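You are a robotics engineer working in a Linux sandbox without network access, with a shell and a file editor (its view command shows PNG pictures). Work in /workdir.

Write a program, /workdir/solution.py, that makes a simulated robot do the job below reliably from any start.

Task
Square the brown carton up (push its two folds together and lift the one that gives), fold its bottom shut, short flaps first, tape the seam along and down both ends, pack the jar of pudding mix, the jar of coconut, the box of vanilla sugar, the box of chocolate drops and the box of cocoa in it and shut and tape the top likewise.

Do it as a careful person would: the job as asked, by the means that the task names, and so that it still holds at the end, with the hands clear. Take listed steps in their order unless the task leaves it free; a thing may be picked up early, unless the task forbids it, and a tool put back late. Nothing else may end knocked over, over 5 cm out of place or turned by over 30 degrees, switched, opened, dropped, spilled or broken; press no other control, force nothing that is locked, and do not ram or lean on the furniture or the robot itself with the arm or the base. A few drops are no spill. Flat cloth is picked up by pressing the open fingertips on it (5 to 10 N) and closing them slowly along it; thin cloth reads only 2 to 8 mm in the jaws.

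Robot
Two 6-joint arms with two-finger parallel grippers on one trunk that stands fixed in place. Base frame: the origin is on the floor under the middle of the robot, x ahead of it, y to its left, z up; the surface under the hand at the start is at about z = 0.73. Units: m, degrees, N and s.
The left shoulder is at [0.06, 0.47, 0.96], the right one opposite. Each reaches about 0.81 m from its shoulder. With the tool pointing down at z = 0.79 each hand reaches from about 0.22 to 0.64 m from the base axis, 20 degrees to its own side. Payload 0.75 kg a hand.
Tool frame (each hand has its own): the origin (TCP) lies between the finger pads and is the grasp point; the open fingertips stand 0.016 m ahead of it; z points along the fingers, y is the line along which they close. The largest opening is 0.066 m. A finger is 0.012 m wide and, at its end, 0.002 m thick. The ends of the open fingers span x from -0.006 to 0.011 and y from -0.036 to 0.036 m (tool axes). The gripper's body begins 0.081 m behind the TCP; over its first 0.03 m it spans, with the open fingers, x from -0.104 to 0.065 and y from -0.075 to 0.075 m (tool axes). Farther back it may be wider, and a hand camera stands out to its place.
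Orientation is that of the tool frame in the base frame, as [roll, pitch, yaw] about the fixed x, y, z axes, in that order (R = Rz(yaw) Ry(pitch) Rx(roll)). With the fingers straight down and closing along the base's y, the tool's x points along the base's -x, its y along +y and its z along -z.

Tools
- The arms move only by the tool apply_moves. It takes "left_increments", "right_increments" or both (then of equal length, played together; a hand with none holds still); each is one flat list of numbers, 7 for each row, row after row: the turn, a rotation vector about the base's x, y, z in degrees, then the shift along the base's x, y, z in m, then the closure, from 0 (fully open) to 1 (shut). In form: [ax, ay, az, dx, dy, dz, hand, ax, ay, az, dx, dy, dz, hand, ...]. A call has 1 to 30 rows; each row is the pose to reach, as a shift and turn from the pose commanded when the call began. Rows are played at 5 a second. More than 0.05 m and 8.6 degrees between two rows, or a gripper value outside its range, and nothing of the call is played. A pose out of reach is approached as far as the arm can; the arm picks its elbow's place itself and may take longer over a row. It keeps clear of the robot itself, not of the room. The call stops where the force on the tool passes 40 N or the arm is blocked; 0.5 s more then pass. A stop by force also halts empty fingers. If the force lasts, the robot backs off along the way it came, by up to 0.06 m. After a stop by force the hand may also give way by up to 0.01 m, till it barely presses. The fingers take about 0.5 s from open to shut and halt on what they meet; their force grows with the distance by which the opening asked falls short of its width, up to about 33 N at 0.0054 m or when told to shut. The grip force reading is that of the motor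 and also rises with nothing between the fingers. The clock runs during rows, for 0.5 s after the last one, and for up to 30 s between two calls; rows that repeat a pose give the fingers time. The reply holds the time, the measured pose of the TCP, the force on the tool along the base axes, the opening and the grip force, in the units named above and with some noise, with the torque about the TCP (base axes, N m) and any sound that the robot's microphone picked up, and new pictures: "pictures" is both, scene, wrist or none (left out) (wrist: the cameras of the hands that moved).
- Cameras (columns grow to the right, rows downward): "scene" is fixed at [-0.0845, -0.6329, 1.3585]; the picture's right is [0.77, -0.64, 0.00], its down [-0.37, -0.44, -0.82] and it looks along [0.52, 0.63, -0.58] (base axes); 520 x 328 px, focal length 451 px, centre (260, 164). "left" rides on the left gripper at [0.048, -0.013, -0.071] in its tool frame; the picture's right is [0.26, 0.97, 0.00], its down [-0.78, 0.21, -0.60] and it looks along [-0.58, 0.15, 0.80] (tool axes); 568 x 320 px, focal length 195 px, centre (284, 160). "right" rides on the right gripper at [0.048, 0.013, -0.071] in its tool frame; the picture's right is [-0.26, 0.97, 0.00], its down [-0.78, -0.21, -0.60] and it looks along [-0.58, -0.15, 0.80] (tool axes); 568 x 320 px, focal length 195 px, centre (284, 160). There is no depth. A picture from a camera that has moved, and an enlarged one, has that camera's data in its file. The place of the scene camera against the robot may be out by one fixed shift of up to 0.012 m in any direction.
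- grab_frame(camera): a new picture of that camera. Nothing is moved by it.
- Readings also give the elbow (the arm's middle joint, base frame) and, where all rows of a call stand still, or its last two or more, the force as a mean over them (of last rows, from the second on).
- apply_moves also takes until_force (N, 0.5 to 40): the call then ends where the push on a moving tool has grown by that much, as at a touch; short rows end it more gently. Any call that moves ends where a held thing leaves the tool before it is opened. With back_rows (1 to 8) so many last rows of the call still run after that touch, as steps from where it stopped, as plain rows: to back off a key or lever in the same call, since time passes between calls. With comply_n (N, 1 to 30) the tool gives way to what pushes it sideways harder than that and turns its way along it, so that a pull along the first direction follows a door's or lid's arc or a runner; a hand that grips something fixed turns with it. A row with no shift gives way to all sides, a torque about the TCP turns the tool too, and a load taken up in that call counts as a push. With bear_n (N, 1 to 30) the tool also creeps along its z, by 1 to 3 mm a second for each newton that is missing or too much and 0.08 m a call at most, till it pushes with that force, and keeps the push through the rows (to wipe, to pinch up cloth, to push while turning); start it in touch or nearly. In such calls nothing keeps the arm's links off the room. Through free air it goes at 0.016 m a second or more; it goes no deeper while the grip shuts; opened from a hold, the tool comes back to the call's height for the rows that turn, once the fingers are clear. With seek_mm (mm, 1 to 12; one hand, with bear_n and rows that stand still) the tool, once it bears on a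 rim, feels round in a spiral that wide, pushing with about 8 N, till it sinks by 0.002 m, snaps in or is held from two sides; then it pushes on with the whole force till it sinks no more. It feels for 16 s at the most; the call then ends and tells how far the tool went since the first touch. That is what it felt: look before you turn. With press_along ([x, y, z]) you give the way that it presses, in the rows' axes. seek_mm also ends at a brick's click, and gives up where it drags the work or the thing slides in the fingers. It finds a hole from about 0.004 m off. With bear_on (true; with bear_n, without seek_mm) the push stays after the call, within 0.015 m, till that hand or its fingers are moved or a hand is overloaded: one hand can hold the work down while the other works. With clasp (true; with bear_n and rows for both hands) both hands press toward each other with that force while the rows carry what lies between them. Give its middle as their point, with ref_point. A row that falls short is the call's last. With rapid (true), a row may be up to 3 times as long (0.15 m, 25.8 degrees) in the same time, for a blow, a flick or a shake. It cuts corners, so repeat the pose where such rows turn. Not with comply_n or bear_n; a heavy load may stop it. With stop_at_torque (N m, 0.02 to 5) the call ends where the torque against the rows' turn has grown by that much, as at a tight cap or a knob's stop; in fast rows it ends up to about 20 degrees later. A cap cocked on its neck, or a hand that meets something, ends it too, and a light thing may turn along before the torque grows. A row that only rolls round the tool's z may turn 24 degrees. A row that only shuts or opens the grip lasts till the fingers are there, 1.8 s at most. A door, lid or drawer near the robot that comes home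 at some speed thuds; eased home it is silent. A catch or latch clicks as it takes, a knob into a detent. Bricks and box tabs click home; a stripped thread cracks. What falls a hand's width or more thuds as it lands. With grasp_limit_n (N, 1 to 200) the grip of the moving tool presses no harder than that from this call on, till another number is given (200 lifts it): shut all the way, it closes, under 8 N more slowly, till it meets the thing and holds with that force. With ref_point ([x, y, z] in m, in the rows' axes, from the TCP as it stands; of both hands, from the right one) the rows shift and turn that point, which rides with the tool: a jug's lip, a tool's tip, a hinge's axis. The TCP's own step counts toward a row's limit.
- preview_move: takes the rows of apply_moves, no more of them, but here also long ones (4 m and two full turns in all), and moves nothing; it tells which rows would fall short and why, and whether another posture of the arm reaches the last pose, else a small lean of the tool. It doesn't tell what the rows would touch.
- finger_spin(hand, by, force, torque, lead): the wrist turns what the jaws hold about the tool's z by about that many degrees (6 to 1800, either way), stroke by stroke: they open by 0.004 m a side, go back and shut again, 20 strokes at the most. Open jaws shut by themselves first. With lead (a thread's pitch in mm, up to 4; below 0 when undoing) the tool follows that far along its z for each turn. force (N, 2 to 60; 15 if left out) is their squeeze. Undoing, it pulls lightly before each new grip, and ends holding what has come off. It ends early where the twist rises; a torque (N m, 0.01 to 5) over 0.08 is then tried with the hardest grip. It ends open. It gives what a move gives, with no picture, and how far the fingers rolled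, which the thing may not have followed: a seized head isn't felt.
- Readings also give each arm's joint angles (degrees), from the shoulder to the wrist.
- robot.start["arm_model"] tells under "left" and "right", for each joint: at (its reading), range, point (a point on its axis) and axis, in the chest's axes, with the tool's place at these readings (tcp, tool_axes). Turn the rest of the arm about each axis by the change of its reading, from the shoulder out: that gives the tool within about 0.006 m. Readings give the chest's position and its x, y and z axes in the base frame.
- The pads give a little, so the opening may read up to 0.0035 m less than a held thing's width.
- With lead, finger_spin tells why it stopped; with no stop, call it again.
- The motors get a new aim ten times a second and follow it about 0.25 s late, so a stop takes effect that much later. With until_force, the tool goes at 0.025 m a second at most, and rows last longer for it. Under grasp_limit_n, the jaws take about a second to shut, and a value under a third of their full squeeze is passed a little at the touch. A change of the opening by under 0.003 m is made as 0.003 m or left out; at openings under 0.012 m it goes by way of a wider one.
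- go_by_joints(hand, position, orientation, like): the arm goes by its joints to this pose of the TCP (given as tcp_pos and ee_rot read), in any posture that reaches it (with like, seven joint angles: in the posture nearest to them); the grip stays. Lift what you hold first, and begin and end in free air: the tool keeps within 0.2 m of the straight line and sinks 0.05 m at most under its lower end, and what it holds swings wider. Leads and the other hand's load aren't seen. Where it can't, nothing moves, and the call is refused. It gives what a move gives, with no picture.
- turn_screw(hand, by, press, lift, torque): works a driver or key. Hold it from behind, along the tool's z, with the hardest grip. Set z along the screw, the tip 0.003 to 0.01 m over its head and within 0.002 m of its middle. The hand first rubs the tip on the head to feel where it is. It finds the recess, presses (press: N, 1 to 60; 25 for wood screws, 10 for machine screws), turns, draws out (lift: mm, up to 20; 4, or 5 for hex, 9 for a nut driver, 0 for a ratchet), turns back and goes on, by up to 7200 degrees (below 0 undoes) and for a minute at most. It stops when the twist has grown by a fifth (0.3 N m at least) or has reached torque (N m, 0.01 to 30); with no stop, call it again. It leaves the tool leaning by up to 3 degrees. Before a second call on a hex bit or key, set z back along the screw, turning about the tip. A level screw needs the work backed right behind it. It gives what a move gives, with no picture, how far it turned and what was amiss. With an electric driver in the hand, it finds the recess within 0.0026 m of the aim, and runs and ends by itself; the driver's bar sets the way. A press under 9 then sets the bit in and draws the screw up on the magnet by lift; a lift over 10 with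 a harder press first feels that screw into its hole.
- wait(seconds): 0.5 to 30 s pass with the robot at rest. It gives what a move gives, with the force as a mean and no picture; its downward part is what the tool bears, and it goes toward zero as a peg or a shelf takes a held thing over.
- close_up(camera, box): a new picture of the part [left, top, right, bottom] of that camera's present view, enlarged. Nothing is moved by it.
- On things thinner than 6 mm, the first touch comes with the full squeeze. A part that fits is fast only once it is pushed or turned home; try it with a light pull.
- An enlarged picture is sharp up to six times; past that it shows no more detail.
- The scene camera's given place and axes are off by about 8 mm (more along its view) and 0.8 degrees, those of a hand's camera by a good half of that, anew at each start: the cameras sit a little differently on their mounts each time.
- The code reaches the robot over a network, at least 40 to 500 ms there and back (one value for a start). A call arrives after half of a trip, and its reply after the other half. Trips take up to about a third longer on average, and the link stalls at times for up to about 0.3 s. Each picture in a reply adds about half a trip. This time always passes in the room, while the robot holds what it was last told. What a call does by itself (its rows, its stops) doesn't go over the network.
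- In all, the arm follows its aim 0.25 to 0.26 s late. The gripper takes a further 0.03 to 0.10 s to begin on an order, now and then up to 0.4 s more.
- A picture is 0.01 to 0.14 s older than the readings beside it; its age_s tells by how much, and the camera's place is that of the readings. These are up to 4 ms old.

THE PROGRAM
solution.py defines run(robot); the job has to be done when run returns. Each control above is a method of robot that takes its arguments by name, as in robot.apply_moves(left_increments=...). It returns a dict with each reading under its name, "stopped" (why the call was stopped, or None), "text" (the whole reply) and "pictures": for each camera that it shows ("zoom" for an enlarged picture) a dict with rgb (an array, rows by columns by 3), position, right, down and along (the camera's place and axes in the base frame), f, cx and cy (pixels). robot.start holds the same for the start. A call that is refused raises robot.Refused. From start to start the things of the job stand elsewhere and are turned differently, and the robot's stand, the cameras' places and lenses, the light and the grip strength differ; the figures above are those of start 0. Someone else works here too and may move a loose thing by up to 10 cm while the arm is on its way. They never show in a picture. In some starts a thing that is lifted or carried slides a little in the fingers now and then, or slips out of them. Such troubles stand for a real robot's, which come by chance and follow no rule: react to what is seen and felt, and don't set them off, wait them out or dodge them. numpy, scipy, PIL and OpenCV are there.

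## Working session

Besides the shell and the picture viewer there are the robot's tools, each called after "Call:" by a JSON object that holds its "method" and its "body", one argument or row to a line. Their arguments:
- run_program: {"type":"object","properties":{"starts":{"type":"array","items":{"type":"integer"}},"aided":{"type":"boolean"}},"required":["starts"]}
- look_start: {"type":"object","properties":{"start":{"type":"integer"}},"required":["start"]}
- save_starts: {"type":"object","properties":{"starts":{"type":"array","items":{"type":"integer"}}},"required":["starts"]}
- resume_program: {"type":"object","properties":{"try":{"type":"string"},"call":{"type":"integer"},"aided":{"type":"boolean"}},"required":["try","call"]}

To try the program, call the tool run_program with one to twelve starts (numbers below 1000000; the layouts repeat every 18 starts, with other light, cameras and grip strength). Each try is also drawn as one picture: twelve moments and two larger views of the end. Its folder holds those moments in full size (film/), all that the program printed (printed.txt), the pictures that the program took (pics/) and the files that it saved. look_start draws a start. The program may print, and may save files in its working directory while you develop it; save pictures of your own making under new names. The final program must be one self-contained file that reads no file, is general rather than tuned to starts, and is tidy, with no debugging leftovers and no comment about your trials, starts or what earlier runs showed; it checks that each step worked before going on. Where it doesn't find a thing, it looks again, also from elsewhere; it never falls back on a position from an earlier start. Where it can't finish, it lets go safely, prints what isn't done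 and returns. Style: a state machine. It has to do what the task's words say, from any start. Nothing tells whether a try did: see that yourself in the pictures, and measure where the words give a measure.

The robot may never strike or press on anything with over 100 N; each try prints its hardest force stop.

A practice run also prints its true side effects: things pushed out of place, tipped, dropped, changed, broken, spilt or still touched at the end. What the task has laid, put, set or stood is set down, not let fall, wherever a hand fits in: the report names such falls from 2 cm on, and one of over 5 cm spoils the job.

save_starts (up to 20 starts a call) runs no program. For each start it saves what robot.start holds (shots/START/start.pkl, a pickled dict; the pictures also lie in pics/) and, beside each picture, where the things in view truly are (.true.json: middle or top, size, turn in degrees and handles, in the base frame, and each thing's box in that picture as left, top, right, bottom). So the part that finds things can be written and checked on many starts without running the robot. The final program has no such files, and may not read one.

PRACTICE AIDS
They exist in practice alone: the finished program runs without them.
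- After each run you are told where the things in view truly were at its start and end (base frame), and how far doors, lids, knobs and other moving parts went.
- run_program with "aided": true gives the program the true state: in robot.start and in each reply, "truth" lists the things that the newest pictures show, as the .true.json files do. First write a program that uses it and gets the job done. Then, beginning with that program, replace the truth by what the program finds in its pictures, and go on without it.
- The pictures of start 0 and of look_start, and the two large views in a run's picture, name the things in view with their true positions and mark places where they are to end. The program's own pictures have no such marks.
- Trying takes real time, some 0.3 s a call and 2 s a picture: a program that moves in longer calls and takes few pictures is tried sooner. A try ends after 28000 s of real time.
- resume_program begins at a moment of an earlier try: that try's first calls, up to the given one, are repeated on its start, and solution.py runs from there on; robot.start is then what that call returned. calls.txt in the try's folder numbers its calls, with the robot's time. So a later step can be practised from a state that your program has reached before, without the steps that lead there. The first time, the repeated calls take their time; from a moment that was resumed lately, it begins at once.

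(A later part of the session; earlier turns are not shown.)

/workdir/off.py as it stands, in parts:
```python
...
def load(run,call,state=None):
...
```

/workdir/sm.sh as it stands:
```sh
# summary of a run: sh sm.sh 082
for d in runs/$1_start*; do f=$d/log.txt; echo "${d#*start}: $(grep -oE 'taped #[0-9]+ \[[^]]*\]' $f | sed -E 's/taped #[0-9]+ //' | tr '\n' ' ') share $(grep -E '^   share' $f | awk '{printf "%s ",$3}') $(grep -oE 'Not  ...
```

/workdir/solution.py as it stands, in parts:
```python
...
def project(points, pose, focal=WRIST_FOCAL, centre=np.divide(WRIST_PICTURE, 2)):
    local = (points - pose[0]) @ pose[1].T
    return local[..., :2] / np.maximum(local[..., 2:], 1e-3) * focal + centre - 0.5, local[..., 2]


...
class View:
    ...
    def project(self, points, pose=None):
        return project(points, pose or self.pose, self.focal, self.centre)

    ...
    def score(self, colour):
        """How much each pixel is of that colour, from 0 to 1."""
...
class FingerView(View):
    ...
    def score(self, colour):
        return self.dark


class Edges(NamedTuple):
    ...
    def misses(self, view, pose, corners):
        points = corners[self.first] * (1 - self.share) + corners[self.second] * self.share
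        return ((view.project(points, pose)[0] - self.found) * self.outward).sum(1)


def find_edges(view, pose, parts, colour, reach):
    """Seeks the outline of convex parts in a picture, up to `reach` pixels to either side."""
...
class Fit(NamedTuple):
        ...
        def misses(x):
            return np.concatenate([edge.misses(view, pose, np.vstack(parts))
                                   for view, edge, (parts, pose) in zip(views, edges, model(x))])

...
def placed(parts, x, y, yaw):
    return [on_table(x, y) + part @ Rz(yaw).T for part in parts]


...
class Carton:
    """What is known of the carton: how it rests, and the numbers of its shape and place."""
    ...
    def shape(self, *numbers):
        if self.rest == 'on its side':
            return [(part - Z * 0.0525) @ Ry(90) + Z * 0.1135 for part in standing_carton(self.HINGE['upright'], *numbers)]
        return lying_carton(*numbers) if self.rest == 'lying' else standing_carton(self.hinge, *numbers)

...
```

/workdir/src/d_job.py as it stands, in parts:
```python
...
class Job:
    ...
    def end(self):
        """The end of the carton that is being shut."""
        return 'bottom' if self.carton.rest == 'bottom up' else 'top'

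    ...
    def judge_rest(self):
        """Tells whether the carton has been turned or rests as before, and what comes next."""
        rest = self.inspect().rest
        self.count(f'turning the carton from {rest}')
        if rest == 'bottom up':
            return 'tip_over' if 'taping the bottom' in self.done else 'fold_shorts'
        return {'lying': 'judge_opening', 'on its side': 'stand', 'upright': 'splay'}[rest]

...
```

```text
truly, parts that move: brown carton left wall turns from 90 (shut) to 0 (open) degrees: 2 at the start, 2 to 135 on the way, 87.9 at the end; brown carton left bottom flap turns from 90 (shut) to 0 (open) degrees: 0 at the start, -8.1 to 132.2 on the way, 89.7 at the end; brown carton front bottom flap turns from 90 (shut) to 0 (open) degrees: 0 at the start, -4 to 90.3 on the way, 90 at the end; brown carton left top flap turns from 90 (shut) to 0 (open) degrees: 0 at the start, -5.3 to 110.1 on the way, 90 at the end; brown carton front top flap turns from 90 (shut) to 0 (open) degrees: 0 at the start, -76.4 to 90.3 on the way, 90.2 at the end; brown carton back wall turns from 90 (shut) to 0 (open) degrees: 178 at the start, 45 to 178 on the way, 92.1 at the end; brown carton back bottom flap turns from 90 (shut) to 0 (open) degrees: 0 at the start, -9.1 to 90.7 on the way, 90 at the end; brown carton back top flap turns from 90 (shut) to 0 (open) degrees: 0 at the start, -75.5 to 90.7 on the way, 90.3 at the end

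start 49: the program ran to its end; ended at 1155 s after 635 calls; force stops 0; side effects: none; picture: runs/089_start49/film.png
truly, at the start (base frame, m): brown carton middle [0.357, -0.221, 0.732], turned -65.0 degrees; jar of pudding mix middle [0.446, 0.21, 0.763], turned 8.0 degrees; brown carton inside top [0.317, -0.24, 0.808], turned -65.0 degrees; jar of coconut middle [0.365, 0.203, 0.763], turned 172.0 degrees; box of vanilla sugar middle [0.324, -0.023, 0.748], turned 168.0 degrees; box of chocolate drops middle [0.446, 0.015, 0.749], turned 99.0 degrees; box of cocoa middle [0.564, 0.204, 0.761], turned -123.0 degrees; brown carton left wall middle [0.342, -0.189, 0.738], turned to 2.0 degrees (shut 90.0, open 0.0); brown carton left bottom flap middle [0.265, -0.225, 0.738], turned to 0.0 degrees (shut 90.0, open 0.0); brown carton front bottom flap middle [0.276, -0.259, 0.732], turned to 0.0 degrees (shut 90.0, open 0.0); brown carton left top flap middle [0.419, -0.154, 0.738], turned to 0.0 degrees (shut 90.0, open 0.0); brown carton front top flap middle [0.438, -0.184, 0.732], turned to 0.0 degrees (shut 90.0, open 0.0); brown carton back wall middle [0.42, -0.357, 0.741], turned to 178.0 degrees (shut 90.0, open 0.0); brown carton back bottom flap middle [0.34, -0.395, 0.741], turned to 0.0 degrees (shut 90.0, open 0.0); brown carton back top flap middle [0.501, -0.32, 0.741], turned to 0.0 degrees (shut 90.0, open 0.0)
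truly, at the end (base frame, m): brown carton middle [0.366, -0.199, 0.782], turned 148.0 degrees; brown carton front top flap middle [0.387, -0.167, 0.833], turned to 90.2 degrees (shut 90.0, open 0.0); red tape gun middle [0.449, -0.648, 0.759], turned -2.0 degrees; brown carton left top flap middle [0.466, -0.173, 0.829], turned to 90.0 degrees (shut 90.0, open 0.0); brown carton left wall middle [0.5, -0.192, 0.782], turned to 87.7 degrees (shut 90.0, open 0.0); brown carton right top flap middle [0.343, -0.092, 0.829], turned to 90.0 degrees (shut 90.0, open 0.0); brown carton back top flap middle [0.423, -0.098, 0.833], turned to 90.3 degrees (shut 90.0, open 0.0); brown carton right wall middle [0.31, -0.073, 0.782], turned to 87.7 degrees (shut 90.0, open 0.0); brown carton back wall middle [0.443, -0.066, 0.782], turned to 92.3 degrees (shut 90.0, open 0.0)
truly, parts that move: brown carton left wall turns from 90 (shut) to 0 (open) degrees: 2 at the start, 2 to 135 on the way, 87.7 at the end; brown carton left bottom flap turns from 90 (shut) to 0 (open) degrees: 0 at the start, -9.6 to 132.1 on the way, 89.7 at the end; brown carton front bottom flap turns from 90 (shut) to 0 (open) degrees: 0 at the start, -4.6 to 90.3 on the way, 90 at the end; brown carton left top flap turns from 90 (shut) to 0 (open) degrees: 0 at the start, -4.9 to 110 on the way, 90 at the end; brown carton front top flap turns from 90 (shut) to 0 (open) degrees: 0 at the start, -76.8 to 90.3 on the way, 90.2 at the end; brown carton back wall turns from 90 (shut) to 0 (open) degrees: 178 at the start, 45 to 178 on the way, 92.3 at the end; brown carton back bottom flap turns from 90 (shut) to 0 (open) degrees: 0 at the start, -8.5 to 90.5 on the way, 90 at the end; brown carton back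 top flap turns from 90 (shut) to 0 (open) degrees: 0 at the start, -78.1 to 90.6 on the way, 90.3 at the end

start 53: the program ran to its end; ended at 995 s after 609 calls; force stops 0; side effects: none; picture: runs/089_start53/film.png
truly, at the start (base frame, m): brown carton middle [0.354, -0.101, 0.732], turned -69.0 degrees; jar of pudding mix middle [0.527, 0.218, 0.763], turned -101.0 degrees; brown carton inside top [0.313, -0.117, 0.808], turned -69.0 degrees; jar of coconut middle [0.375, 0.29, 0.763], turned 97.0 degrees; box of vanilla sugar middle [0.503, 0.121, 0.748], turned 121.0 degrees; box of chocolate drops middle [0.394, 0.097, 0.749], turned -15.0 degrees; box of cocoa middle [0.32, 0.208, 0.761], turned 119.0 degrees; brown carton left bottom flap middle [0.262, -0.098, 0.738], turned to 0.0 degrees (shut 90.0, open 0.0); brown carton front bottom flap middle [0.271, -0.133, 0.732], turned to 0.0 degrees (shut 90.0, open 0.0); brown carton left wall middle [0.342, -0.068, 0.738], turned to 2.0 degrees (shut 90.0, open 0.0); brown carton back bottom flap middle [0.325, -0.272, 0.741], turned to 0.0 degrees (shut 90.0, open 0.0); brown carton left top flap middle [0.421, -0.037, 0.738], turned to 0.0 degrees (shut 90.0, open 0.0); brown carton back wall middle [0.408, -0.241, 0.741], turned to 178.0 degrees (shut 90.0, open 0.0); brown carton front top flap middle [0.437, -0.069, 0.732], turned to 0.0 degrees (shut 90.0, open 0.0); brown carton back top flap middle [0.491, -0.209, 0.741], turned to 0.0 degrees (shut 90.0, open 0.0)
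truly, at the end (base frame, m): brown carton middle [0.372, -0.199, 0.782], turned 148.0 degrees; red tape gun middle [0.478, -0.58, 0.759], turned 6.0 degrees; brown carton front top flap middle [0.392, -0.166, 0.833], turned to 90.2 degrees (shut 90.0, open 0.0); brown carton left top flap middle [0.472, -0.172, 0.829], turned to 90.0 degrees (shut 90.0, open 0.0); brown carton left wall middle [0.505, -0.191, 0.782], turned to 87.7 degrees (shut 90.0, open 0.0); brown carton right top flap middle [0.349, -0.092, 0.829], turned to 90.0 degrees (shut 90.0, open 0.0); brown carton back top flap middle [0.428, -0.098, 0.833], turned to 90.3 degrees (shut 90.0, open 0.0); brown carton right wall middle [0.316, -0.073, 0.782], turned to 87.7 degrees (shut 90.0, open 0.0); brown carton back wall middle [0.449, -0.065, 0.782], turned to 92.3 degrees (shut 90.0, open 0.0)
truly, parts that move: brown carton left bottom flap turns from 90 (shut) to 0 (open) degrees: 0 at the start, -9.1 to 132.3 on the way, 89.7 at the end; brown carton front bottom flap turns from 90 (shut) to 0 (open) degrees: 0 at the start, -4.4 to 90.3 on the way, 90 at the end; brown carton left wall turns from 90 (shut) to 0 (open) degrees: 2 at the start, 2 to 135 on the way, 87.7 at the end; brown carton back bottom flap turns from 90 (shut) to 0 (open) degrees: 0 at the start, -9.5 to 90.6 on the way, 90 at the end; brown carton left top flap turns from 90 (shut) to 0 (open) degrees: 0 at the start, -5.3 to 110.5 on the way, 90 at the end; brown carton back wall turns from 90 (shut) to 0 (open) degrees: 178 at the start, 45 to 178 on the way, 92.3 at the end; brown carton front top flap turns from 90 (shut) to 0 (open) degrees: 0 at the start, -73.6 to 90.3 on the way, 90.2 at the end; brown carton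 back top flap turns from 90 (shut) to 0 (open) degrees: 0 at the start, -76.4 to 90.6 on the way, 90.3 at the end
```

```bash
cd /workdir; cp -r src src_089; sh sm.sh 089 150 8
```

```text
36: [2 9 3] [ 4 10  5]  share 100.0 100.0  is packed t 1199 real 1767
      7:   jars right: [np.True_, np.True_]
38: [ 3 10  2] [ 4 10  5]  share 100.0 100.0  is packed t 1314 real 1841
      7:   jars right: [np.True_, np.True_]
      12:clear: the jar of pudding mix is not in the fingers
      37:pry: stopped in row 3 (right hand): the force on the tool passed its limit at 42 N (the readings are from after the stop); the commanded pose is no
40: [ 2 10  2] [3 9 4]  share 80.0 100.0  is packed t 1147 real 1674
      7:   jars right: [np.True_, np.True_]
41: [ 2 10  2] [2 9 3]  share 100.0 100.0  is packed t 1067 real 1559
      7:   jars right: [np.True_, np.True_]
      32:pry: stopped in row 4 (right hand): the force on the tool passed its limit at 40 N (the readings are from after the stop); the commanded pose is no
42: [ 2 10  2] [ 3 10  4]  share 100.0 100.0  is packed t 1093 real 1600
      7:   jars right: [np.True_, np.True_]
43: [2 9 3]  share 100.0  Not done: packing the jar of pudding mix t 907 real 1305
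      7:   jars right: [np.True_, np.True_]
      137:pack: the carton cannot be made out
      143:pack: the carton cannot be made out
      149:pack: the carton cannot be made out
      155:pack: the carton cannot be made out
      161:pack: the carton cannot be made out
      167:pack: stopped in row 5 (left hand): the held thing left the tool; the commanded pose is now the measured one
44: [2 9 2] [ 3 10  4]  share 100.0 100.0  is packed t 1116 real 1610
      7:   jars right: [np.True_, np.True_]
46: [ 2 10  2] [2 9 3]  share 100.0 100.0  is packed t 1190 real 1712
      7:   jars right: [np.True_, np.True_]
48: [2 8 2] [ 3 10  4]  share 100.0 100.0  is packed t 1101 real 1654
      7:   jars right: [np.True_, np.True_]
49: [ 2 10  2] [4 9 4]  share 100.0 100.0  is packed t 1155 real 1675
      7:   jars right: [np.True_, np.True_]
51: [2 9 3] [4 9 3]  share 100.0 100.0  is packed t 1109 real 1670
      7:   jars right: [np.True_, np.True_]
53: [2 9 2] [3 9 3]  share 100.0 100.0  is packed t 995 real 1559
      7:   jars right: [np.True_, np.True_]
```

```bash
cd /workdir && sed -n 125,175p runs/089_start43/log.txt | cut -c1-190; echo; sed -n 8,44p runs/089_start38/log.txt | cut -c1-200; echo; sed -n 26,40p runs/089_start41/log.txt | cut -c1-200
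```

```text
   measured #368 upright q 0.73/1 [0.374 0.03 ] [138.  -2.  -2.   0.   2.   4.] err [11.3 -1.4 -0.3] bT=1.0 fB=90.2 fT=0.4 rB=89.9 rT=0.5 w=87.5
== splay call 369 t 672 real 943 cpu 24
   measured #373 upright q 0.75/1 [0.374 0.03 ] [138.  -2.  -2.   0.   7.   4.] err [11.4 -1.3 -0.2] bT=1.0 fB=90.2 fT=0.4 rB=89.9 rT=0.5 w=87.5
   best #373 35.0 left 5.0 |  | lag [-2.  0. -1.] [-0. -1. -1.] F 5 13
   best #373 35.0 right 5.0 |  | lag [-2.  0. -1.] [-0. -1. -1.] F 5 13
   bent #377 | bB=90.1 bT=-76.6 fB=90.2 fT=-73.8 rB=89.9 rT=0.5 w=87.5 at [  0.363   0.031 138.945   0.071] | lag [-5. -4. -3.] [-1. -2. -3.] F 11 12
== splay call 380 t 692 real 980 cpu 25
   measured #384 upright q 0.56/4 [0.375 0.031] [138.  -2.  -2.  -0. -44. -40.] err [11.4 -1.3 -0.7] bT=-44.5 fB=90.2 fT=-43.1 rB=89.9 rT=0.5 w=87.5
== pack call 385 t 698 real 992 cpu 25
   sees #388 jar of pudding mix True q 0.84/1 moved [-2. -1.  0.] err [10. -3.] 0.0 tilt 0
   grip #392 52.4 [-1.4 -0.   0.8] |  | lag [-2. -1. -0.] [-1. -2. -5.] F 8 3
   measured #398 upright q 0.37/4 [0.375 0.031] [138.  -2.  -2.  -0. -44. -40.] err [10.6 -1.1 -2.1] bB=90.1 bT=-44.5 fB=90.2 fT=-43.1 lB=89.9 rT=0.5 w=87.5
pack: the carton cannot be made out
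== recover call 399 t 718 real 1026 cpu 26
== pack call 409 t 734 real 1050 cpu 26
   sees #411 jar of pudding mix True q 0.88/1 moved [-1.  2.  0.] err [10. -2.] 0.0 tilt 0
   grip #415 53.2 [-1.2  0.   0.7] |  | lag [-1. -1. -0.] [ 0.  1. -0.] F 8 2
   measured #421 upright q 0.37/4 [0.375 0.031] [138.  -2.  -2.  -0. -44. -40.] err [11.1 -1.5 -2. ] bB=90.1 bT=-44.5 fB=90.2 fT=-43.1 lB=89.9 rT=0.5 w=87.5
pack: the carton cannot be made out
== recover call 422 t 754 real 1082 cpu 27
== pack call 432 t 771 real 1104 cpu 27
   sees #434 jar of pudding mix True q 0.86/1 moved [-2.  1.  0.] err [10. -3.] 0.0 tilt 0
   grip #437 52.8 [-1.2 -0.   1. ] |  | lag [-2.  0. -0.] [-1. -2. -4.] F 8 2
   measured #444 upright q 0.37/4 [0.375 0.031] [138.  -2.  -2.  -0. -44. -40.] err [10.9 -1.1 -2.1] bB=90.1 bT=-44.5 fB=90.2 fT=-43.1 lB=89.9 rT=0.5 w=87.5
pack: the carton cannot be made out
== recover call 445 t 790 real 1131 cpu 28
== pack call 455 t 807 real 1154 cpu 28
   sees #457 jar of pudding mix True q 0.86/1 moved [-2. -1.  0.] err [10. -3.] 0.0 tilt 0
   grip #461 52.0 [-0.2 -0.   0.8] |  | lag [-1.  0. -1.] [-0.  1. -0.] F 8 3
   measured #467 upright q 0.36/4 [0.375 0.031] [138.  -2.  -2.  -0. -44. -40.] err [10.7 -1.1 -2.2] bB=90.1 bT=-44.5 fB=90.2 fT=-43.1 lB=89.9 rT=0.5 w=87.5
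pack: the carton cannot be made out
== recover call 468 t 824 real 1181 cpu 29
== pack call 478 t 841 real 1216 cpu 29
   sees #480 jar of pudding mix True q 0.86/1 moved [-1.  1.  0.] err [ 9. -3.] 0.0 tilt 0
   grip #484 52.8 [-0.  -0.   0.6] |  | lag [-1.  1. -1.] [-0. -2. -3.] F 8 4
   measured #491 upright q 0.36/4 [0.375 0.031] [138.  -2.  -2.  -0. -44. -40.] err [58.5 44.2 -0.9] bB=90.1 bT=-44.5 fB=90.2 fT=-43.1 lB=89.9 rT=0.5 w=87.5
pack: the carton cannot be made out
== recover call 492 t 862 real 1251 cpu 30
== pack call 502 t 878 real 1273 cpu 30
   sees #504 jar of pudding mix True q 0.86/1 moved [-2. -0.  0.] err [10. -3.] 0.0 tilt 0
   grip #507 52.8 [-0.5 -0.   1.9] |  | lag [-2. -0. -1.] [-1.  0. -2.] F 6 2
   STOP call 508 stopped in row 5 (left hand): the held thing left the tool; the commanded pose is now the measured one
pack: stopped in row 5 (left hand): the held thing left the tool; the commanded pose is now the measured one
== finish call 509 t 889 real 1285 cpu 30
   finds #518 jar of pudding mix (54, 54, 66) 0.72 [0.334 0.3  ] 104; (66, 54, 54) 0.15 [0.33  0.288] 39 | true [0.325, 0.301, 0.763] 64.0 0
Not done: packing the jar of pudding mix, packing the jar of coconut, packing the box of vanilla sugar, packing the box of chocolate drops, packing the box of cocoa, shutting the top, taping
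== END None call 521 t 907 real 1305 cpu 31

   mix [-2. -0.] 0.0; coconut [-4. -1.] 0.0; sugar [-0.  0.] -1.7; drops [-1. -1.] 0.6; cocoa [-1. -3.] 0.0; gun [4. 1.] 0.2
   leaflet [ 0.714 -0.144] -1 (array([ 0.708, -0.14 ]), 0.0) edge 0.132 [ 0.43 -0.08  0.  ] [  0.41  -0.13 150.  ] [  0.37    0.028 140.   ]
== clear call 50 t 120 real 162 cpu 11
   sees #53 jar of pudding mix True q 1.00/1 moved [ 3. -1.  0.] err [ 1. -2.] 0.0 tilt 0
clear: the jar of pudding mix is not in the fingers
== recover call 58 t 132 real 175 cpu 11
== clear call 67 t 147 real 191 cpu 11
   sees #71 jar of pudding mix True q 0.00/3 moved [ 48. -59.   0.] err [ 0. -2.] 0.0 tilt 0
   sees #73 jar of pudding mix True q 1.00/1 moved [ 0. -0.  0.] err [ 0. -2.] 0.0 tilt 0
   grip #76 51.7 [ 0.8 -0.   2.8] |  | lag [-1. -0. -3.] [-3.  0. -3.] F 13 9
== clear call 84 t 176 real 228 cpu 12
   sees #87 box of chocolate drops True q 0.85/6 moved [ 2. -1. -0.] err [ 1. -2.] 0.4 tilt 0
   grip #91 44.2 [1.2 0.  1.4] |  | lag [-1. -0. -1.] [-4.  0. -2.] F 6 4
== clear call 99 t 202 real 263 cpu 13
   finds #104 box of vanilla sugar (70, 40, 36) 0.95 [0.673 0.207] 70; (36, 40, 70) 0.25 [0.678 0.222] 71; (70, 36, 40) 0.80 [0.671 0.207] 70 | true [0.673, 0.207, 0.748] -110.0 0
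   finds #112 box of vanilla sugar (70, 40, 36) 0.94 [0.602 0.237] 70; (36, 40, 70) 0.21 [0.606 0.252] 68; (70, 36, 40) 0.75 [0.599 0.237] 70 | true [0.602, 0.238, 0.748] -110.0 0
== clear call 113 t 228 real 293 cpu 15
   sees #116 box of vanilla sugar True q 0.91/1 moved [ 0. -0.  0.] err [-0. -1.] -0.1 tilt 0
   grip #120 40.0 [-2.8  0.  -0.3] |  | lag [ 1. -3.  1.] [-4.  0. -0.] F 24 2
== clear call 127 t 253 real 322 cpu 15
== position call 128 t 255 real 323 cpu 15
   measured #132 lying q 0.79/1 [ 0.475 -0.066] [-0.  2.] err [ 0.4 -0.7 -0.2] w=2.0
   slid #138 13.9 |  | lag [-2.  2. -1.] [ 1. -1.  0.] F 7 19
== position call 140 t 276 real 344 cpu 16
   measured #144 lying q 0.76/1 [ 0.431 -0.083] [0. 2.] err [ 0.4 -1.4 -0.3] w=2.0
== pry call 145 t 283 real 352 cpu 16
   over #153 [-130.8   -3.9    4.5] 1.4 |  | lag [-1.  1. -1.] [ 2. -2.  3.] F 3 36
   pin #156 [-119.6   -2.3    2.7] | w=2.0 at [ 0.432 -0.082 -0.224  0.115] | lag [ 1.  3. -0.] [ 2. -2.  3.] F 22 34
   STOP call 157 stopped in row 3 (right hand): the force on the tool passed its limit at 42 N (the readings are from after the stop); the commanded pose is now the measured one
pry: stopped in row 3 (right hand): the force on the tool passed its limit at 42 N (the readings are from after the stop); the commanded pose is now the measured one
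== recover call 158 t 304 real 372 cpu 16
== judge_opening call 164 t 314 real 380 cpu 16
   measured #168 lying q 0.75/1 [ 0.433 -0.084] [-1.  2.] err [ 0.3 -1.6 -0.3] w=2.0
== position call 169 t 321 real 389 cpu 16
   measured #173 lying q 0.81/1 [ 0.433 -0.083] [-0.  2.] err [ 0.3 -1.  -0.2] w=2.0
== pry call 174 t 325 real 394 cpu 16
   over #182 [-131.5   -5.9    6.7] 1.8 |  | lag [-1. -1.  1.] [ 1. -0.  4.] F 11 31

== position call 118 t 211 real 280 cpu 13
   measured #122 lying q 0.82/1 [ 0.425 -0.11 ] [0. 2.] err [2.5 5.3 0.7] w=2.0
== pry call 123 t 216 real 287 cpu 13
   over #131 [-132.2   -3.3    6.2] 1.1 |  | lag [-2.  2.  0.] [ 2. -1.  3.] F 8 30
   pin #134 [-119.8   -2.6    1.9] | w=2.0 at [ 0.423 -0.115 -0.545  0.114] | lag [ 1.  2. -1.] [ 2. -1.  3.] F 19 29
   STOP call 135 stopped in row 4 (right hand): the force on the tool passed its limit at 40 N (the readings are from after the stop); the commanded pose is now the measured one
pry: stopped in row 4 (right hand): the force on the tool passed its limit at 40 N (the readings are from after the stop); the commanded pose is now the measured one
== recover call 136 t 233 real 304 cpu 13
== judge_opening call 143 t 242 real 314 cpu 13
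   measured #147 lying q 0.80/1 [ 0.425 -0.111] [0. 2.] err [2.  5.  0.8] w=2.0
== position call 148 t 247 real 320 cpu 13
   measured #152 lying q 0.80/1 [ 0.425 -0.111] [0. 2.] err [1.9 5.  0.8] w=2.0
== pry call 153 t 250 real 324 cpu 13
   over #161 [-128.    -6.     6.7] 1.1 |  | lag [ 2. -1.  1.] [ 1. -1.  3.] F 7 31
   pin #164 [-121.8   -5.6    1.9] | w=2.0 at [ 0.423 -0.116 -0.591  0.112] | lag [-1. -1. -1.] [ 1. -1.  3.] F 19 29
```

```bash
cd /workdir && cat hooks.py | head -120; cat dev.py | head -90
```

```text
def resumed(job):
    if job.state is None: job.state = RESUME_AS
    for t, fresh in zip(job.goods + [job.gun], goods() + [tape_gun()]): 
        vars(t).setdefault('fall', None)
        if t.place is None and job.carton: a, n, yaw = SLOTS[t.name][:3]; t.place = np.r_[job.carton.at(a, n, 0)[:2], job.carton.yaw + yaw]
def found_note(job, thing, views, fits):
    spy = job.rig.robot; best = {}
    for q, way, x in fits:
        k = tuple(np.round(np.array(way.size) * 1000).astype(int).tolist())
        if q > best.get(k, (-1,))[0]: best[k] = q, x
    t = spy.truth.get(thing.name) or {}
    print('   finds', f'#{spy.n}', thing.name, '; '.join(f'{k} {q:.2f} {x[:2]} {x[2]:.0f}' for k, (q, x) in best.items()), '| true', t.get('centre'), t.get('yaw'), t.get('tilt'))
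    pickle.dump((bare_views(views), thing, dict(t), job.carton, job.goods), open(f'f{spy.n}.pkl', 'wb'))
def flap_truth(spy, fresh=6):
    o = {}
    for k, t in spy.truth.items():
        if 'now' in t and 'carton' in k and t['at'] > spy.n - fresh:
            w = k.split()[2:]
            if w[1] == 'wall': o['w'] = round(180 - t['now'], 1) if w[0] == 'back' else t['now']
            elif abs(t['now']) > 0.3: o[w[0][0] + w[1][0].upper()] = t['now']
    return o
def true_carton(spy, fresh=6):
    th = flap_truth(spy, 999).get('w', 2.)
    d = np.array([0, -cos(th), sin(th)]); n = np.array([0, sin(th), cos(th)]); h = Z * CARD; V = Y * 0.11; A = []; B = []
    M = {'front': (h / 2, -Z, 0.0505), 'back': (h * 1.5 + 0.15 * d, Z, 0.0505), 'left': (h + V + 0.075 * d + 0.00175 * n, n, 0.047), 'right': (h - V + 0.075 * d - 0.00175 * n, -n, 0.047)}
    for k, t in spy.truth.items():
        if 'now' in t and 'carton' in k and t['at'] > spy.n - fresh:
            w = k.split()[2:]; c, n, e = M[w[0]]
            if w[1] == 'wall': A.append(c); B.append(t['centre']); continue
            sg = 1 if w[1] == 'top' else -1
            A += [c + sg * e * X, c + sg * (e + 0.0375 * cos(t['now'])) * X - n * 0.0375 * sin(t['now'])]; B += [t['pivot'], t['centre']]
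    if len(A) < 5: return None
    A = np.array(A); B = np.array(B); G = Rotation.align_vectors(B - B.mean(0), A - A.mean(0))[0].as_matrix(); C = B.mean(0) - G @ A.mean(0)
    if abs(G[2, 0]) < 0.7: return np.r_[C[:2], heading(G[:, 0]), np.degrees(np.arccos(min(1, G[2, 2])))]
    mid = C + G @ (M['front'][0] + M['back'][0]) / 2
    return np.r_[mid[:2], (heading(G[:, 1]) - 45) % 180 + 45, np.degrees(np.arccos(min(1, abs(G[2, 0]))))]
def note(tag, *values, look=True):
    rig = JOB.rig; spy = rig.robot; s = ''
    if look and spy.truth and not OFFLINE:
        rig.call('grab_frame', camera='scene'); t = true_carton(spy, 1); s = ' '.join(f'{k}={v}' for k, v in sorted(flap_truth(spy, 1).items())) + f' at {t}'
    mm = lambda v: v if isinstance(v, str) else (np.asarray(v) * 1000).round(1) if np.abs(v).max() < 0.3 else np.round(v, 2)
    lag = [((rig.pose(h)[0] - rig.arm[h].p) * 1000).round() for h in HANDS]
    if tag == 'roll': return print('    ', f'#{spy.n}', *[str(mm(v)).replace('. ', ' ').replace('.]', ']').replace('  ', ' ') for v in [np.round(v, 3) if np.size(v) > 1 else v for v in values]])
    print('  ', tag, f'#{spy.n}', *map(mm, values), '|', s, '| lag', *lag, 'F', *[round(norm(rig.reading[h + '_wrist_force'])) for h in HANDS])
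OFFLINE = False
def thing_error(spy, t):
    c = [v for k, v in spy.truth.items() if ('jar' if 'jar' in t.name else t.name.split()[-1]) in k]
    if not c or t.place is None: return 'unknown  '
    v = min(c, key=lambda v: norm(v['centre'][:2] - t.place[:2]))
    return f"{((t.place[:2] - v['centre'][:2]) * 1000).round()} {0 if 'jar' in t.name else wrap(t.place[2] - v['yaw'], 180):.1f} tilt {v['tilt']}"
_fit = fit; LAST = []
def fit(views, model, x, spread, colour, reaches):
    f = _fit(views, model, x, spread, colour, reaches); LAST.append(f)
    if len(x) > 20: print('calibration quality', round(f.quality, 2), 'L', f.x[3:9].round(1), (f.x[9:12]*1000).round(), 'R', f.x[15:21].round(1), (f.x[21:24]*1000).round())
    return f
def bare_views(views):
    for v in views: v.scores = {}; vars(v).pop('colours', None)
    return views
_find = Job.find_things
def find_things(job, views):
    pickle.dump((bare_views(views), job.carton, job.sight.errors, job.rig.robot.truth, job.rig.robot.log), open('survey.pkl', 'wb')); _find(job, views)
Job.find_things = find_things
_measure = Carton.measure
def measure(c, views):
    LAST.clear(); was = c.numbers.copy(); good = _measure(c, views); f = max(LAST, key=lambda f: f.quality); spread = None; spy = JOB.rig.robot; t = true_carton(spy, 3) if spy.truth else None
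    print('   measured', f'#{spy.n}', c.rest, f'q {good:.2f}/{len(LAST)}', c.numbers[:2], c.numbers[2:].round(), *(() if t is None else ('err', ((f.x[:3] - t[:3]) * [1000, 1000, 1]).round(1), ' '.join(f'{k}={v}' for k, v in sorted(flap_truth(spy, 3).items())))))
    pickle.dump((bare_views(views), c.rest, was, spread, f), open(f'm{spy.n}.pkl', 'wb'))
    return good
Carton.measure = measure
_sees = Job.sees
def sees(job, thing, views):
    LAST.clear(); was = thing.place; good = _sees(job, thing, views); spy = job.rig.robot
    print('   sees', f'#{spy.n}', thing.name, good, f'q {LAST[0].quality:.2f}/{len(LAST)} moved', ((thing.place - was) * [1000, 1000, 1]).round(), 'err', thing_error(spy, thing))
    if len(LAST) > 1: pickle.dump((bare_views(views), thing, was), open(f's{spy.n}.pkl', 'wb'))
    return good
Job.sees = sees
_travel = Rig.travel
def travel(rig, goals, settle=0):
    _travel(rig, goals, 0)
    for h in goals: a = rig.arm[h]; rig.robot.log.append((h, a.q.copy(), rig.joints(h) - a.q, a.way.copy(), rig.reading[h + '_wrist_force']))
    for _ in range(settle): rig.settle(*goals)
Rig.travel = travel
def after(job, state):
    spy = job.rig.robot
    if state == 'tell_jars' and spy.truth and job.state == 'clear':
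        print('   jars right:', [norm(np.array(spy.truth[t.name]['centre'][:2]) - t.place[:2]) < 0.02 for t in job.goods[:2]])
        print('  ', '; '.join(f'{t.name.split()[-1]} {thing_error(spy, t)[:-7]}' for t in job.goods + [job.gun]))
        t = spy.truth.get('carton leaflet'); b = job.rig.obstacles['leaflet']
        print('   leaflet', (b.centre - b.axes @ [0.05, 0, 0.15])[:2], round(heading(b.axes[:, 0])), t and ((np.array(t['centre']) - Rz(t['yaw'] + 90)[:, 0] * 0.0965)[:2], t['yaw'] + 90), 'edge', round(job.edge, 3), job.opening_place, job.work_place, job.packing_place)

_save = save
def save(job):
    views, job.views = job.views, []; _save(job); job.views = views
RESUME_AS = 'splay'
def gun_in_hand(job):
    spy = job.rig.robot; job.rig.call('grab_frame', camera='right'); t = spy.truth.get('red tape gun')
    if t: p, R = job.rig.pose(RIGHT); G = R @ GUN_GRASP.goal.R.T; print('   gun off (gun axes)', ((np.array(t['centre']) - p - G @ (Z * 0.029 - GUN_GRASP.goal.p)) @ G * 1000).round(1), t['yaw'], t['tilt'], 'model', round(heading(G[:, 0])), round(np.degrees(np.arccos(G[2, 2]))), 'fresh', spy.n - t['at'])
_after = after
def after(job, state):
    _after(job, state)
    if state in ('hold_shut', 'tape') and not OFFLINE and job.rig.robot.truth: gun_in_hand(job)

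def packed(job, thing):
    spy = job.rig.robot
    if OFFLINE or not spy.truth: return
    job.rig.call('grab_frame', camera='left'); job.rig.call('grab_frame', camera='scene'); t = true_carton(spy, 2); o = []
    for k, v in spy.truth.items():
        if ('jar' in k or 'box' in k) and v['at'] > spy.n - 2 and t is not None:
            p = (np.array(v['centre']) - on_table(*t[:2])) @ Rz(t[2])
            if norm(p) < 0.15: o.append(f"{k.split()[-1]} {(p * 1000).round()} {wrap(v['yaw'] - t[2], 180):.0f} tilt {v['tilt']}")
    print('   packed', SLOTS[thing.name], '|', '; '.join(o), t)

def faulted(e):
    import traceback
    if not isinstance(e, Trouble): print('CRASH', traceback.format_exc(limit=-3))
# ================= development hooks
import os, pickle, sys, time, types
np.set_printoptions(precision=3, suppress=True, linewidth=200)
_m = types.ModuleType('solmod'); sys.modules['solmod'] = _m
for _k, _v in list(globals().items()):
    if isinstance(_v, type) and _v.__module__ == Job.__module__: _v.__module__ = 'solmod'; setattr(_m, _k, _v)
class Spy:
    def __init__(s, robot): s.r = robot; s.n = 0; s.start = robot.start; s.Refused = robot.Refused; s.truth = {}; s.last = robot.start; s.note(robot.start); s.log = []
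    def note(s, r):
        for t in r.get('truth') or []: s.truth[t['name']] = dict(t, at=s.n)
    def __getattr__(s, k):
        f = getattr(s.r, k)
        def g(**a):
            s.n += 1; r = f(**a); s.last = {**s.last, **r}; s.note(r)
            if r.get('stopped'): print('   STOP call', s.n, r['stopped'][:200])
            for l in r['text'].split('\n'):
                if 'as far as the arm can' in l and k != 'preview_move': print('   SHORT call', s.n, l[-400:])
            return r
        return g
def key(r): return np.r_[r['clock'] / 5, r['left_joint angles'], r['right_joint angles']]
def save(job):
    spy = job.rig.robot; job.rig.wait(0.5); job.rig.robot = None; rd = job.rig.reading; job.rig.reading = {}
    pickle.dump((job, spy.n, spy.truth), open('/workdir/ck/' + '_'.join('%.1f' % v for v in key(spy.last)) + '.ck', 'wb')); job.rig.robot = spy; job.rig.reading = rd
def nearest(r):
    fs = [f for f in os.listdir('/workdir/ck') if f.endswith('.ck')]; d = [np.abs(np.array(f[:-3].split('_'), float) - key(r)) for f in fs]
    d = [e.max() + e[0] + e.sum() / 5 for e in d]; print('checkpoint distance', np.sort(d)[:2], 'clock', r['clock'])
    return '/workdir/ck/' + fs[int(np.argmin(d))]
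exec(open('/workdir/hooks.py').read())
def run(robot):
    import traceback
    out = sys.stdout; sys.stdout = open('log.txt', 'w', buffering=1)
    try: run_(robot)
    except Exception: traceback.print_exc(file=sys.stdout, limit=-4)
    sys.stdout = out
def run_(robot):
    spy = Spy(robot); t0 = time.time()
    if robot.start['clock'] > 0:
        f = nearest(robot.start)
        old, spy.n, truth = pickle.load(open(f, 'rb')); spy.truth = {**truth, **spy.truth}; job = Job(spy)
        for o, n in ((old.rig, job.rig), (old, job)):
            for k, v in vars(n).items(): vars(o).setdefault(k, v)
        job = old; job.rig.robot = spy; job.rig.reading = dict(robot.start); resumed(job)
    else: job = Job(spy)
    global JOB; JOB = job
    if 'experiment' in globals(): experiment(job)
    while job.state and job.state != STOP_AT:
        save(job); s = job.state; print(f'== {s} call {spy.n} t {spy.last["clock"]:.0f} real {time.time()-t0:.0f} cpu {time.process_time():.0f}', flush=True)
        job.step(); after(job, s)
    save(job); print(f'== END {job.state} call {spy.n} t {spy.last["clock"]:.0f} real {time.time()-t0:.0f} cpu {time.process_time():.0f}')
```

```bash
cd /workdir && for d in runs/089_start*; do echo "${d#*start}: $(grep -E '^   (over|pin|lifted) ' $d/log.txt | sed -E 's/.*(over|pin|lifted) #[0-9]+ (\[[^]]*\] ?[-0-9.]*)?.*lag \[[^]]*\] (\[[^]]*\]) F ([0-9]+) ([0-9]+)/\1 \2 \3 \4 \5;/' | tr -s ' ' | tr '\n' ' ')"; done | cut -c1-260; cat t43.py; for d in runs/089_start*; do echo "${d#*start}: $(grep -E '^   measured' $d/log.txt | sed -E 's/.* (lying|bottom up|on its side|upright) q 0?\.?([0-9.]+)\/([0-9]+).*/\1 \2/; s/lying /l/; s/bottom up /b/; s/on its side /s/; s/upright /u/' | tr '\n' ' ')"; done
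```

```text
36: over [-130.3 -5.9 10.3] 0.1 [ 1. -0. 2.] 8 25; pin [-123.1 -4.2 2. ] [ 1. -0. 2.] 17 22; lifted [ 0. -2. -3.] 19 16; 
38: over [-130.8 -3.9 4.5] 1.4 [ 2. -2. 3.] 3 36; pin [-119.6 -2.3 2.7] [ 2. -2. 3.] 22 34; over [-131.5 -5.9 6.7] 1.8 [ 1. -0. 4.] 11 31; pin [-122.2 -3.7 2.1] [ 1. -0. 4.] 19 31; lifted [-1. 0. -2.] 18 11; 
40: over [-129.3 -4.6 6.1] 0.8 [ 1. -1. 3.] 15 27; pin [-119.5 -3.5 2.3] [ 1. -2. 3.] 25 24; lifted [-2. -1. -3.] 20 12; 
41: over [-132.2 -3.3 6.2] 1.1 [ 2. -1. 3.] 8 30; pin [-119.8 -2.6 1.9] [ 2. -1. 3.] 19 29; over [-128. -6. 6.7] 1.1 [ 1. -1. 3.] 7 31; pin [-121.8 -5.6 1.9] [ 1. -1. 3.] 19 29; lifted [-0. -1. -2.] 19 12; 
42: over [-133.2 -1.9 2.3] -0.1 [ 1. -0. 2.] 9 19; pin [-120. -2.6 2. ] [ 2. -0. 2.] 25 17; lifted [-1. 0. -2.] 23 11; 
43: over [-129.4 -4.6 6. ] 2.6 [ 1. -2. 4.] 9 29; pin [-120. -3. 2.9] [ 2. -2. 4.] 19 28; lifted [-1. -1. -1.] 20 12; 
44: over [-130.6 -3.8 8.3] -0.4 [ 1. -0. 1.] 5 18; pin [-119.5 -4.4 2.4] [ 1. -1. 1.] 21 15; lifted [-1. -1. -1.] 20 13; 
46: over [-129.2 -3.7 5. ] 0.4 [ 1. -2. 2.] 4 24; pin [-121.2 -2.1 2.1] [ 2. -2. 2.] 23 23; lifted [ 1. -0. 1.] 28 9; over [-129.5 -4.3 6.2] 0.2 [ 1. -0. 2.] 16 17; pin [-119.6 -4.8 2.3] [ 1. -0. 2.] 19 18; lifted [-1. 1. 0.] 20 10; over [-131.2 -5.2 5.2] 0.3 
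48: over [-129.3 -2. 5.3] 0.1 [ 1. -0. 2.] 21 20; pin [-122.2 -3.6 2.5] [ 1. -0. 2.] 20 17; lifted [-0. -1. -2.] 21 14; 
49: over [-130.9 -3.3 4.4] 1.7 [ 1. -1. 4.] 21 26; pin [-122. -3.6 2.8] [ 1. -1. 4.] 20 24; lifted [-1. -0. -2.] 20 11; 
51: over [-129.8 -5.1 6.7] 0.6 [ 2. -1. 3.] 17 28; pin [-120.1 -4.7 2.6] [ 2. -1. 2.] 21 26; lifted [-0. -1. -2.] 21 12; 
53: over [-127.7 -3.7 5.4] 1.1 [ 0. -0. 3.] 6 31; pin [-119.5 -3.4 2.4] [ 0. -0. 3.] 20 29; lifted [-1. -0. -3.] 18 13; 
import pickle,sys,numpy as np,types
import solution as S
from solution import *
rows=[]
for f in sys.argv[1:]:
    views,rest,was,spread,fit_=pickle.load(open(f,'rb')); c=Carton(rest,fit_.x); r=[]
    for v in views:
        o=[]
        for face in ('top','far','near'):
            u,n=np.meshgrid(np.linspace(-1,1,120),np.linspace(-0.075,0.075,100)); e=LENGTH/2+CARD
            P={'top':[u*0.11,n,0*u+c.hinge+CARD],'far':[0*u-e,n,c.hinge-0.045+u*0.045],'near':[0*u+e,n,c.hinge-0.045+u*0.045]}[face]
            P=c.origin+np.dstack(P)@c.axes.T; uv,d=v.project(P); uv=uv.astype(np.float32)
            N={'top':Z,'far':-c.axes[:,0],'near':c.axes[:,0]}[face]; ok=unit(v.pose[0]-P.mean((0,1)))@N>0.1
            im=cv2.remap(v.rgb,uv,None,cv2.INTER_LINEAR)*ok; hue,st,br=v.colours
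            sm=cv2.remap(np.clip(st*160,0,255).astype(np.uint8),uv,None,cv2.INTER_LINEAR)*ok
            o.append(np.vstack([im,np.dstack([sm]*3)]).astype(np.uint8))
            if ok and face=='top': print(f[5:],v.camera,'tape hue,st',np.median(sample(hue,uv[42:58])).round(),np.median(sample(st,uv[42:58])).round(2),'card',np.median(sample(hue,uv[10:25])).round(),np.median(sample(st,uv[10:25])).round(2))
        r.append(np.hstack(o))
    rows.append(np.hstack(r[:3]))
cv2.imwrite('m.png',np.vstack(rows)[...,::-1])
36: l84 l80 l79 l75 b79 b78 b78 b77 b77 b74 s71 u79 u76 u78 u71 u68 u72 u83 u71 u79 u68 u64 u81 u82 u83 
38: l79 l76 l75 l81 l76 l90 b76 b81 b77 b83 b73 b75 s75 u83 u83 u76 u58 u65 u71 u80 u76 u76 u80 u73 u80 u83 u87 
40: l79 l72 l71 l87 b66 l39 b64 b73 b68 b76 b74 s62 b48 u76 u73 u67 u61 u63 u62 u74 u68 u60 u78 u79 u85 u81 u82 
41: l80 l82 l80 l80 l79 l78 b84 b84 b82 b79 b79 b71 s71 u83 u84 u75 u62 u64 u80 u84 u77 u71 u72 u73 u80 u84 u80 
42: l85 l83 l82 l83 l89 b90 b92 b85 b84 b82 b78 s76 u91 u90 u84 u71 u68 u77 u82 u79 u84 u80 u80 u85 u88 u86 
43: l84 l78 l76 l72 b67 l32 b66 b73 b59 b65 b60 s52 b20 s56 b24 u73 u75 u56 u37 u37 u37 u36 u36 
44: l66 l74 l67 l77 b77 b79 b79 b85 b83 b77 s68 b40 u74 u77 u72 u65 u73 u79 u78 u76 u72 u87 u81 u94 u85 u87 
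46: l77 l76 l75 l67 l77 l81 l70 l75 l73 l68 b76 b74 b74 b63 b55 b58 s66 b38 u76 u73 u72 u52 u55 u52 u68 u62 u69 u65 u65 u79 u74 u71 
48: l72 l76 l77 l76 l89 b79 b77 b77 b86 b83 b80 s56 b30 u66 s33 u66 u71 u57 u60 u68 u74 u67 u69 u79 u78 u87 u90 u89 
49: l90 l85 l83 l84 l91 b76 b78 b79 b80 b84 b83 s70 u78 u80 u73 u63 u57 u60 u74 u70 u68 u75 u63 u68 u87 u83 
51: l86 l79 l79 l80 b70 l18 b72 b79 b82 b78 b74 s63 b41 u81 u82 u68 u56 u59 u67 u75 u67 u63 u72 u71 u86 u80 u79 
53: l81 l79 l75 l78 b73 b78 b80 b80 b79 b75 s68 b26 u74 u77 u78 u71 u70 u67 u72 u72 u73 u76 u80 u87 u86 u83 
```

```bash
cd /workdir && cat > t70.py <<'EOF'
import pickle,sys,numpy as np,cv2
from solution import *
rows=[]
for f in sys.argv[1:]:
    views,rest,was,spread,fit_=pickle.load(open(f,'rb')); c=Carton(rest,fit_.x); parts=placed(c.shape(*c.numbers[3:]),*c.numbers[:3]); r=[];r2=[]
    for v in views[:3]:
        e=find_edges(v,v.pose,parts,'brown',3); m=np.abs(e.misses(v,v.pose,np.vstack(parts)))
        print(f[5:],v.camera,(m<1.8).sum(),e.sought)
        uv=v.project(np.vstack(parts))[0]; ctr=np.clip(uv,0,[568,320]); ctr=(ctr.min(0)+ctr.max(0))/2; R=130
        im=np.clip(v.rgb*1.3,0,255).astype(np.uint8); s=np.dstack([(v.score('brown')*200).astype(np.uint8)]*3); s[v.blind>0]//=3; s[v.blind>0,2]=90
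        for p in parts: cv2.polylines(s,[cv2.convexHull(v.project(p)[0].round().astype(np.int32))],True,(255,0,0),1)
        for q in e.found[m<1.8]: cv2.circle(s,q.round().astype(int).tolist(),1,(0,255,0),-1)
        r+=[cv2.getRectSubPix(x,(2*R,2*R-40),tuple(map(float,ctr))) for x in (im,s)]
    rows.append(np.hstack(r))
cv2.imwrite('m.png',np.vstack(rows)[...,::-1])
EOF
grep -nE "measured.*(side|upright)" runs/089_start43/log.txt | cut -c1-60 | head -5; grep -E "measured.*upright q 0.5" runs/089_start46/log.txt runs/089_start51/log.txt| cut -c1-90; ls runs/089_start43/m*.pkl | tr '\n' ' '
```

```text
117:   measured #346 on its side q 0.52/4 [ 0.41 -0.03] [-5.
119:   measured #350 on its side q 0.56/4 [ 0.411 -0.028] [-
125:   measured #368 upright q 0.73/1 [0.374 0.03 ] [138.  -
127:   measured #373 upright q 0.75/1 [0.374 0.03 ] [138.  -
132:   measured #384 upright q 0.56/4 [0.375 0.031] [138.  -
runs/089_start46/log.txt:   measured #470 upright q 0.52/4 [0.366 0.025] [139.  -1.   1.  
runs/089_start46/log.txt:   measured #493 upright q 0.55/4 [0.369 0.022] [137.  -0.   3.  
runs/089_start46/log.txt:   measured #516 upright q 0.52/4 [0.369 0.022] [137.  -0.   3.  
runs/089_start51/log.txt:   measured #369 upright q 0.56/4 [0.374 0.024] [136.  -3.   4.  
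runs/089_start51/log.txt:   measured #392 upright q 0.59/4 [0.375 0.023] [136.  -4.   4.  
runs/089_start43/m144.pkl runs/089_start43/m156.pkl runs/089_start43/m178.pkl runs/089_start43/m194.pkl runs/089_start43/m211.pkl runs/089_start43/m216.pkl runs/089_start43/m229.pkl runs/089_start43/m242.pkl runs/089_start43/m263.pkl runs/089_start43/m330.pkl runs/089_start43/m346.pkl runs/089_start43/m350.pkl runs/089_start43/m368.pkl runs/089_start43/m373.pkl runs/089_start43/m384.pkl runs/089_start43/m398.pkl runs/089_start43/m421.pkl runs/089_start43/m444.pkl runs/089_start43/m467.pkl runs/089_start43/m491.pkl 
```

```bash
cd /workdir && python t70.py runs/089_start43/m346.pkl runs/089_start43/m384.pkl runs/089_start43/m398.pkl runs/089_start46/m470.pkl runs/089_start43/m242.pkl | tr '\n' ';'
```

```text
089_start43/m346.pkl scene 8 65;089_start43/m346.pkl left 40 100;089_start43/m346.pkl right 9 101;089_start43/m384.pkl scene 28 43;089_start43/m384.pkl left 57 99;089_start43/m384.pkl right 50 95;089_start43/m398.pkl scene 9 25;089_start43/m398.pkl left 27 92;089_start43/m398.pkl right 41 92;089_start46/m470.pkl scene 32 50;089_start46/m470.pkl left 40 105;089_start46/m470.pkl right 52 90;089_start43/m242.pkl scene 51 62;089_start43/m242.pkl left 55 109;089_start43/m242.pkl right 46 84;
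```

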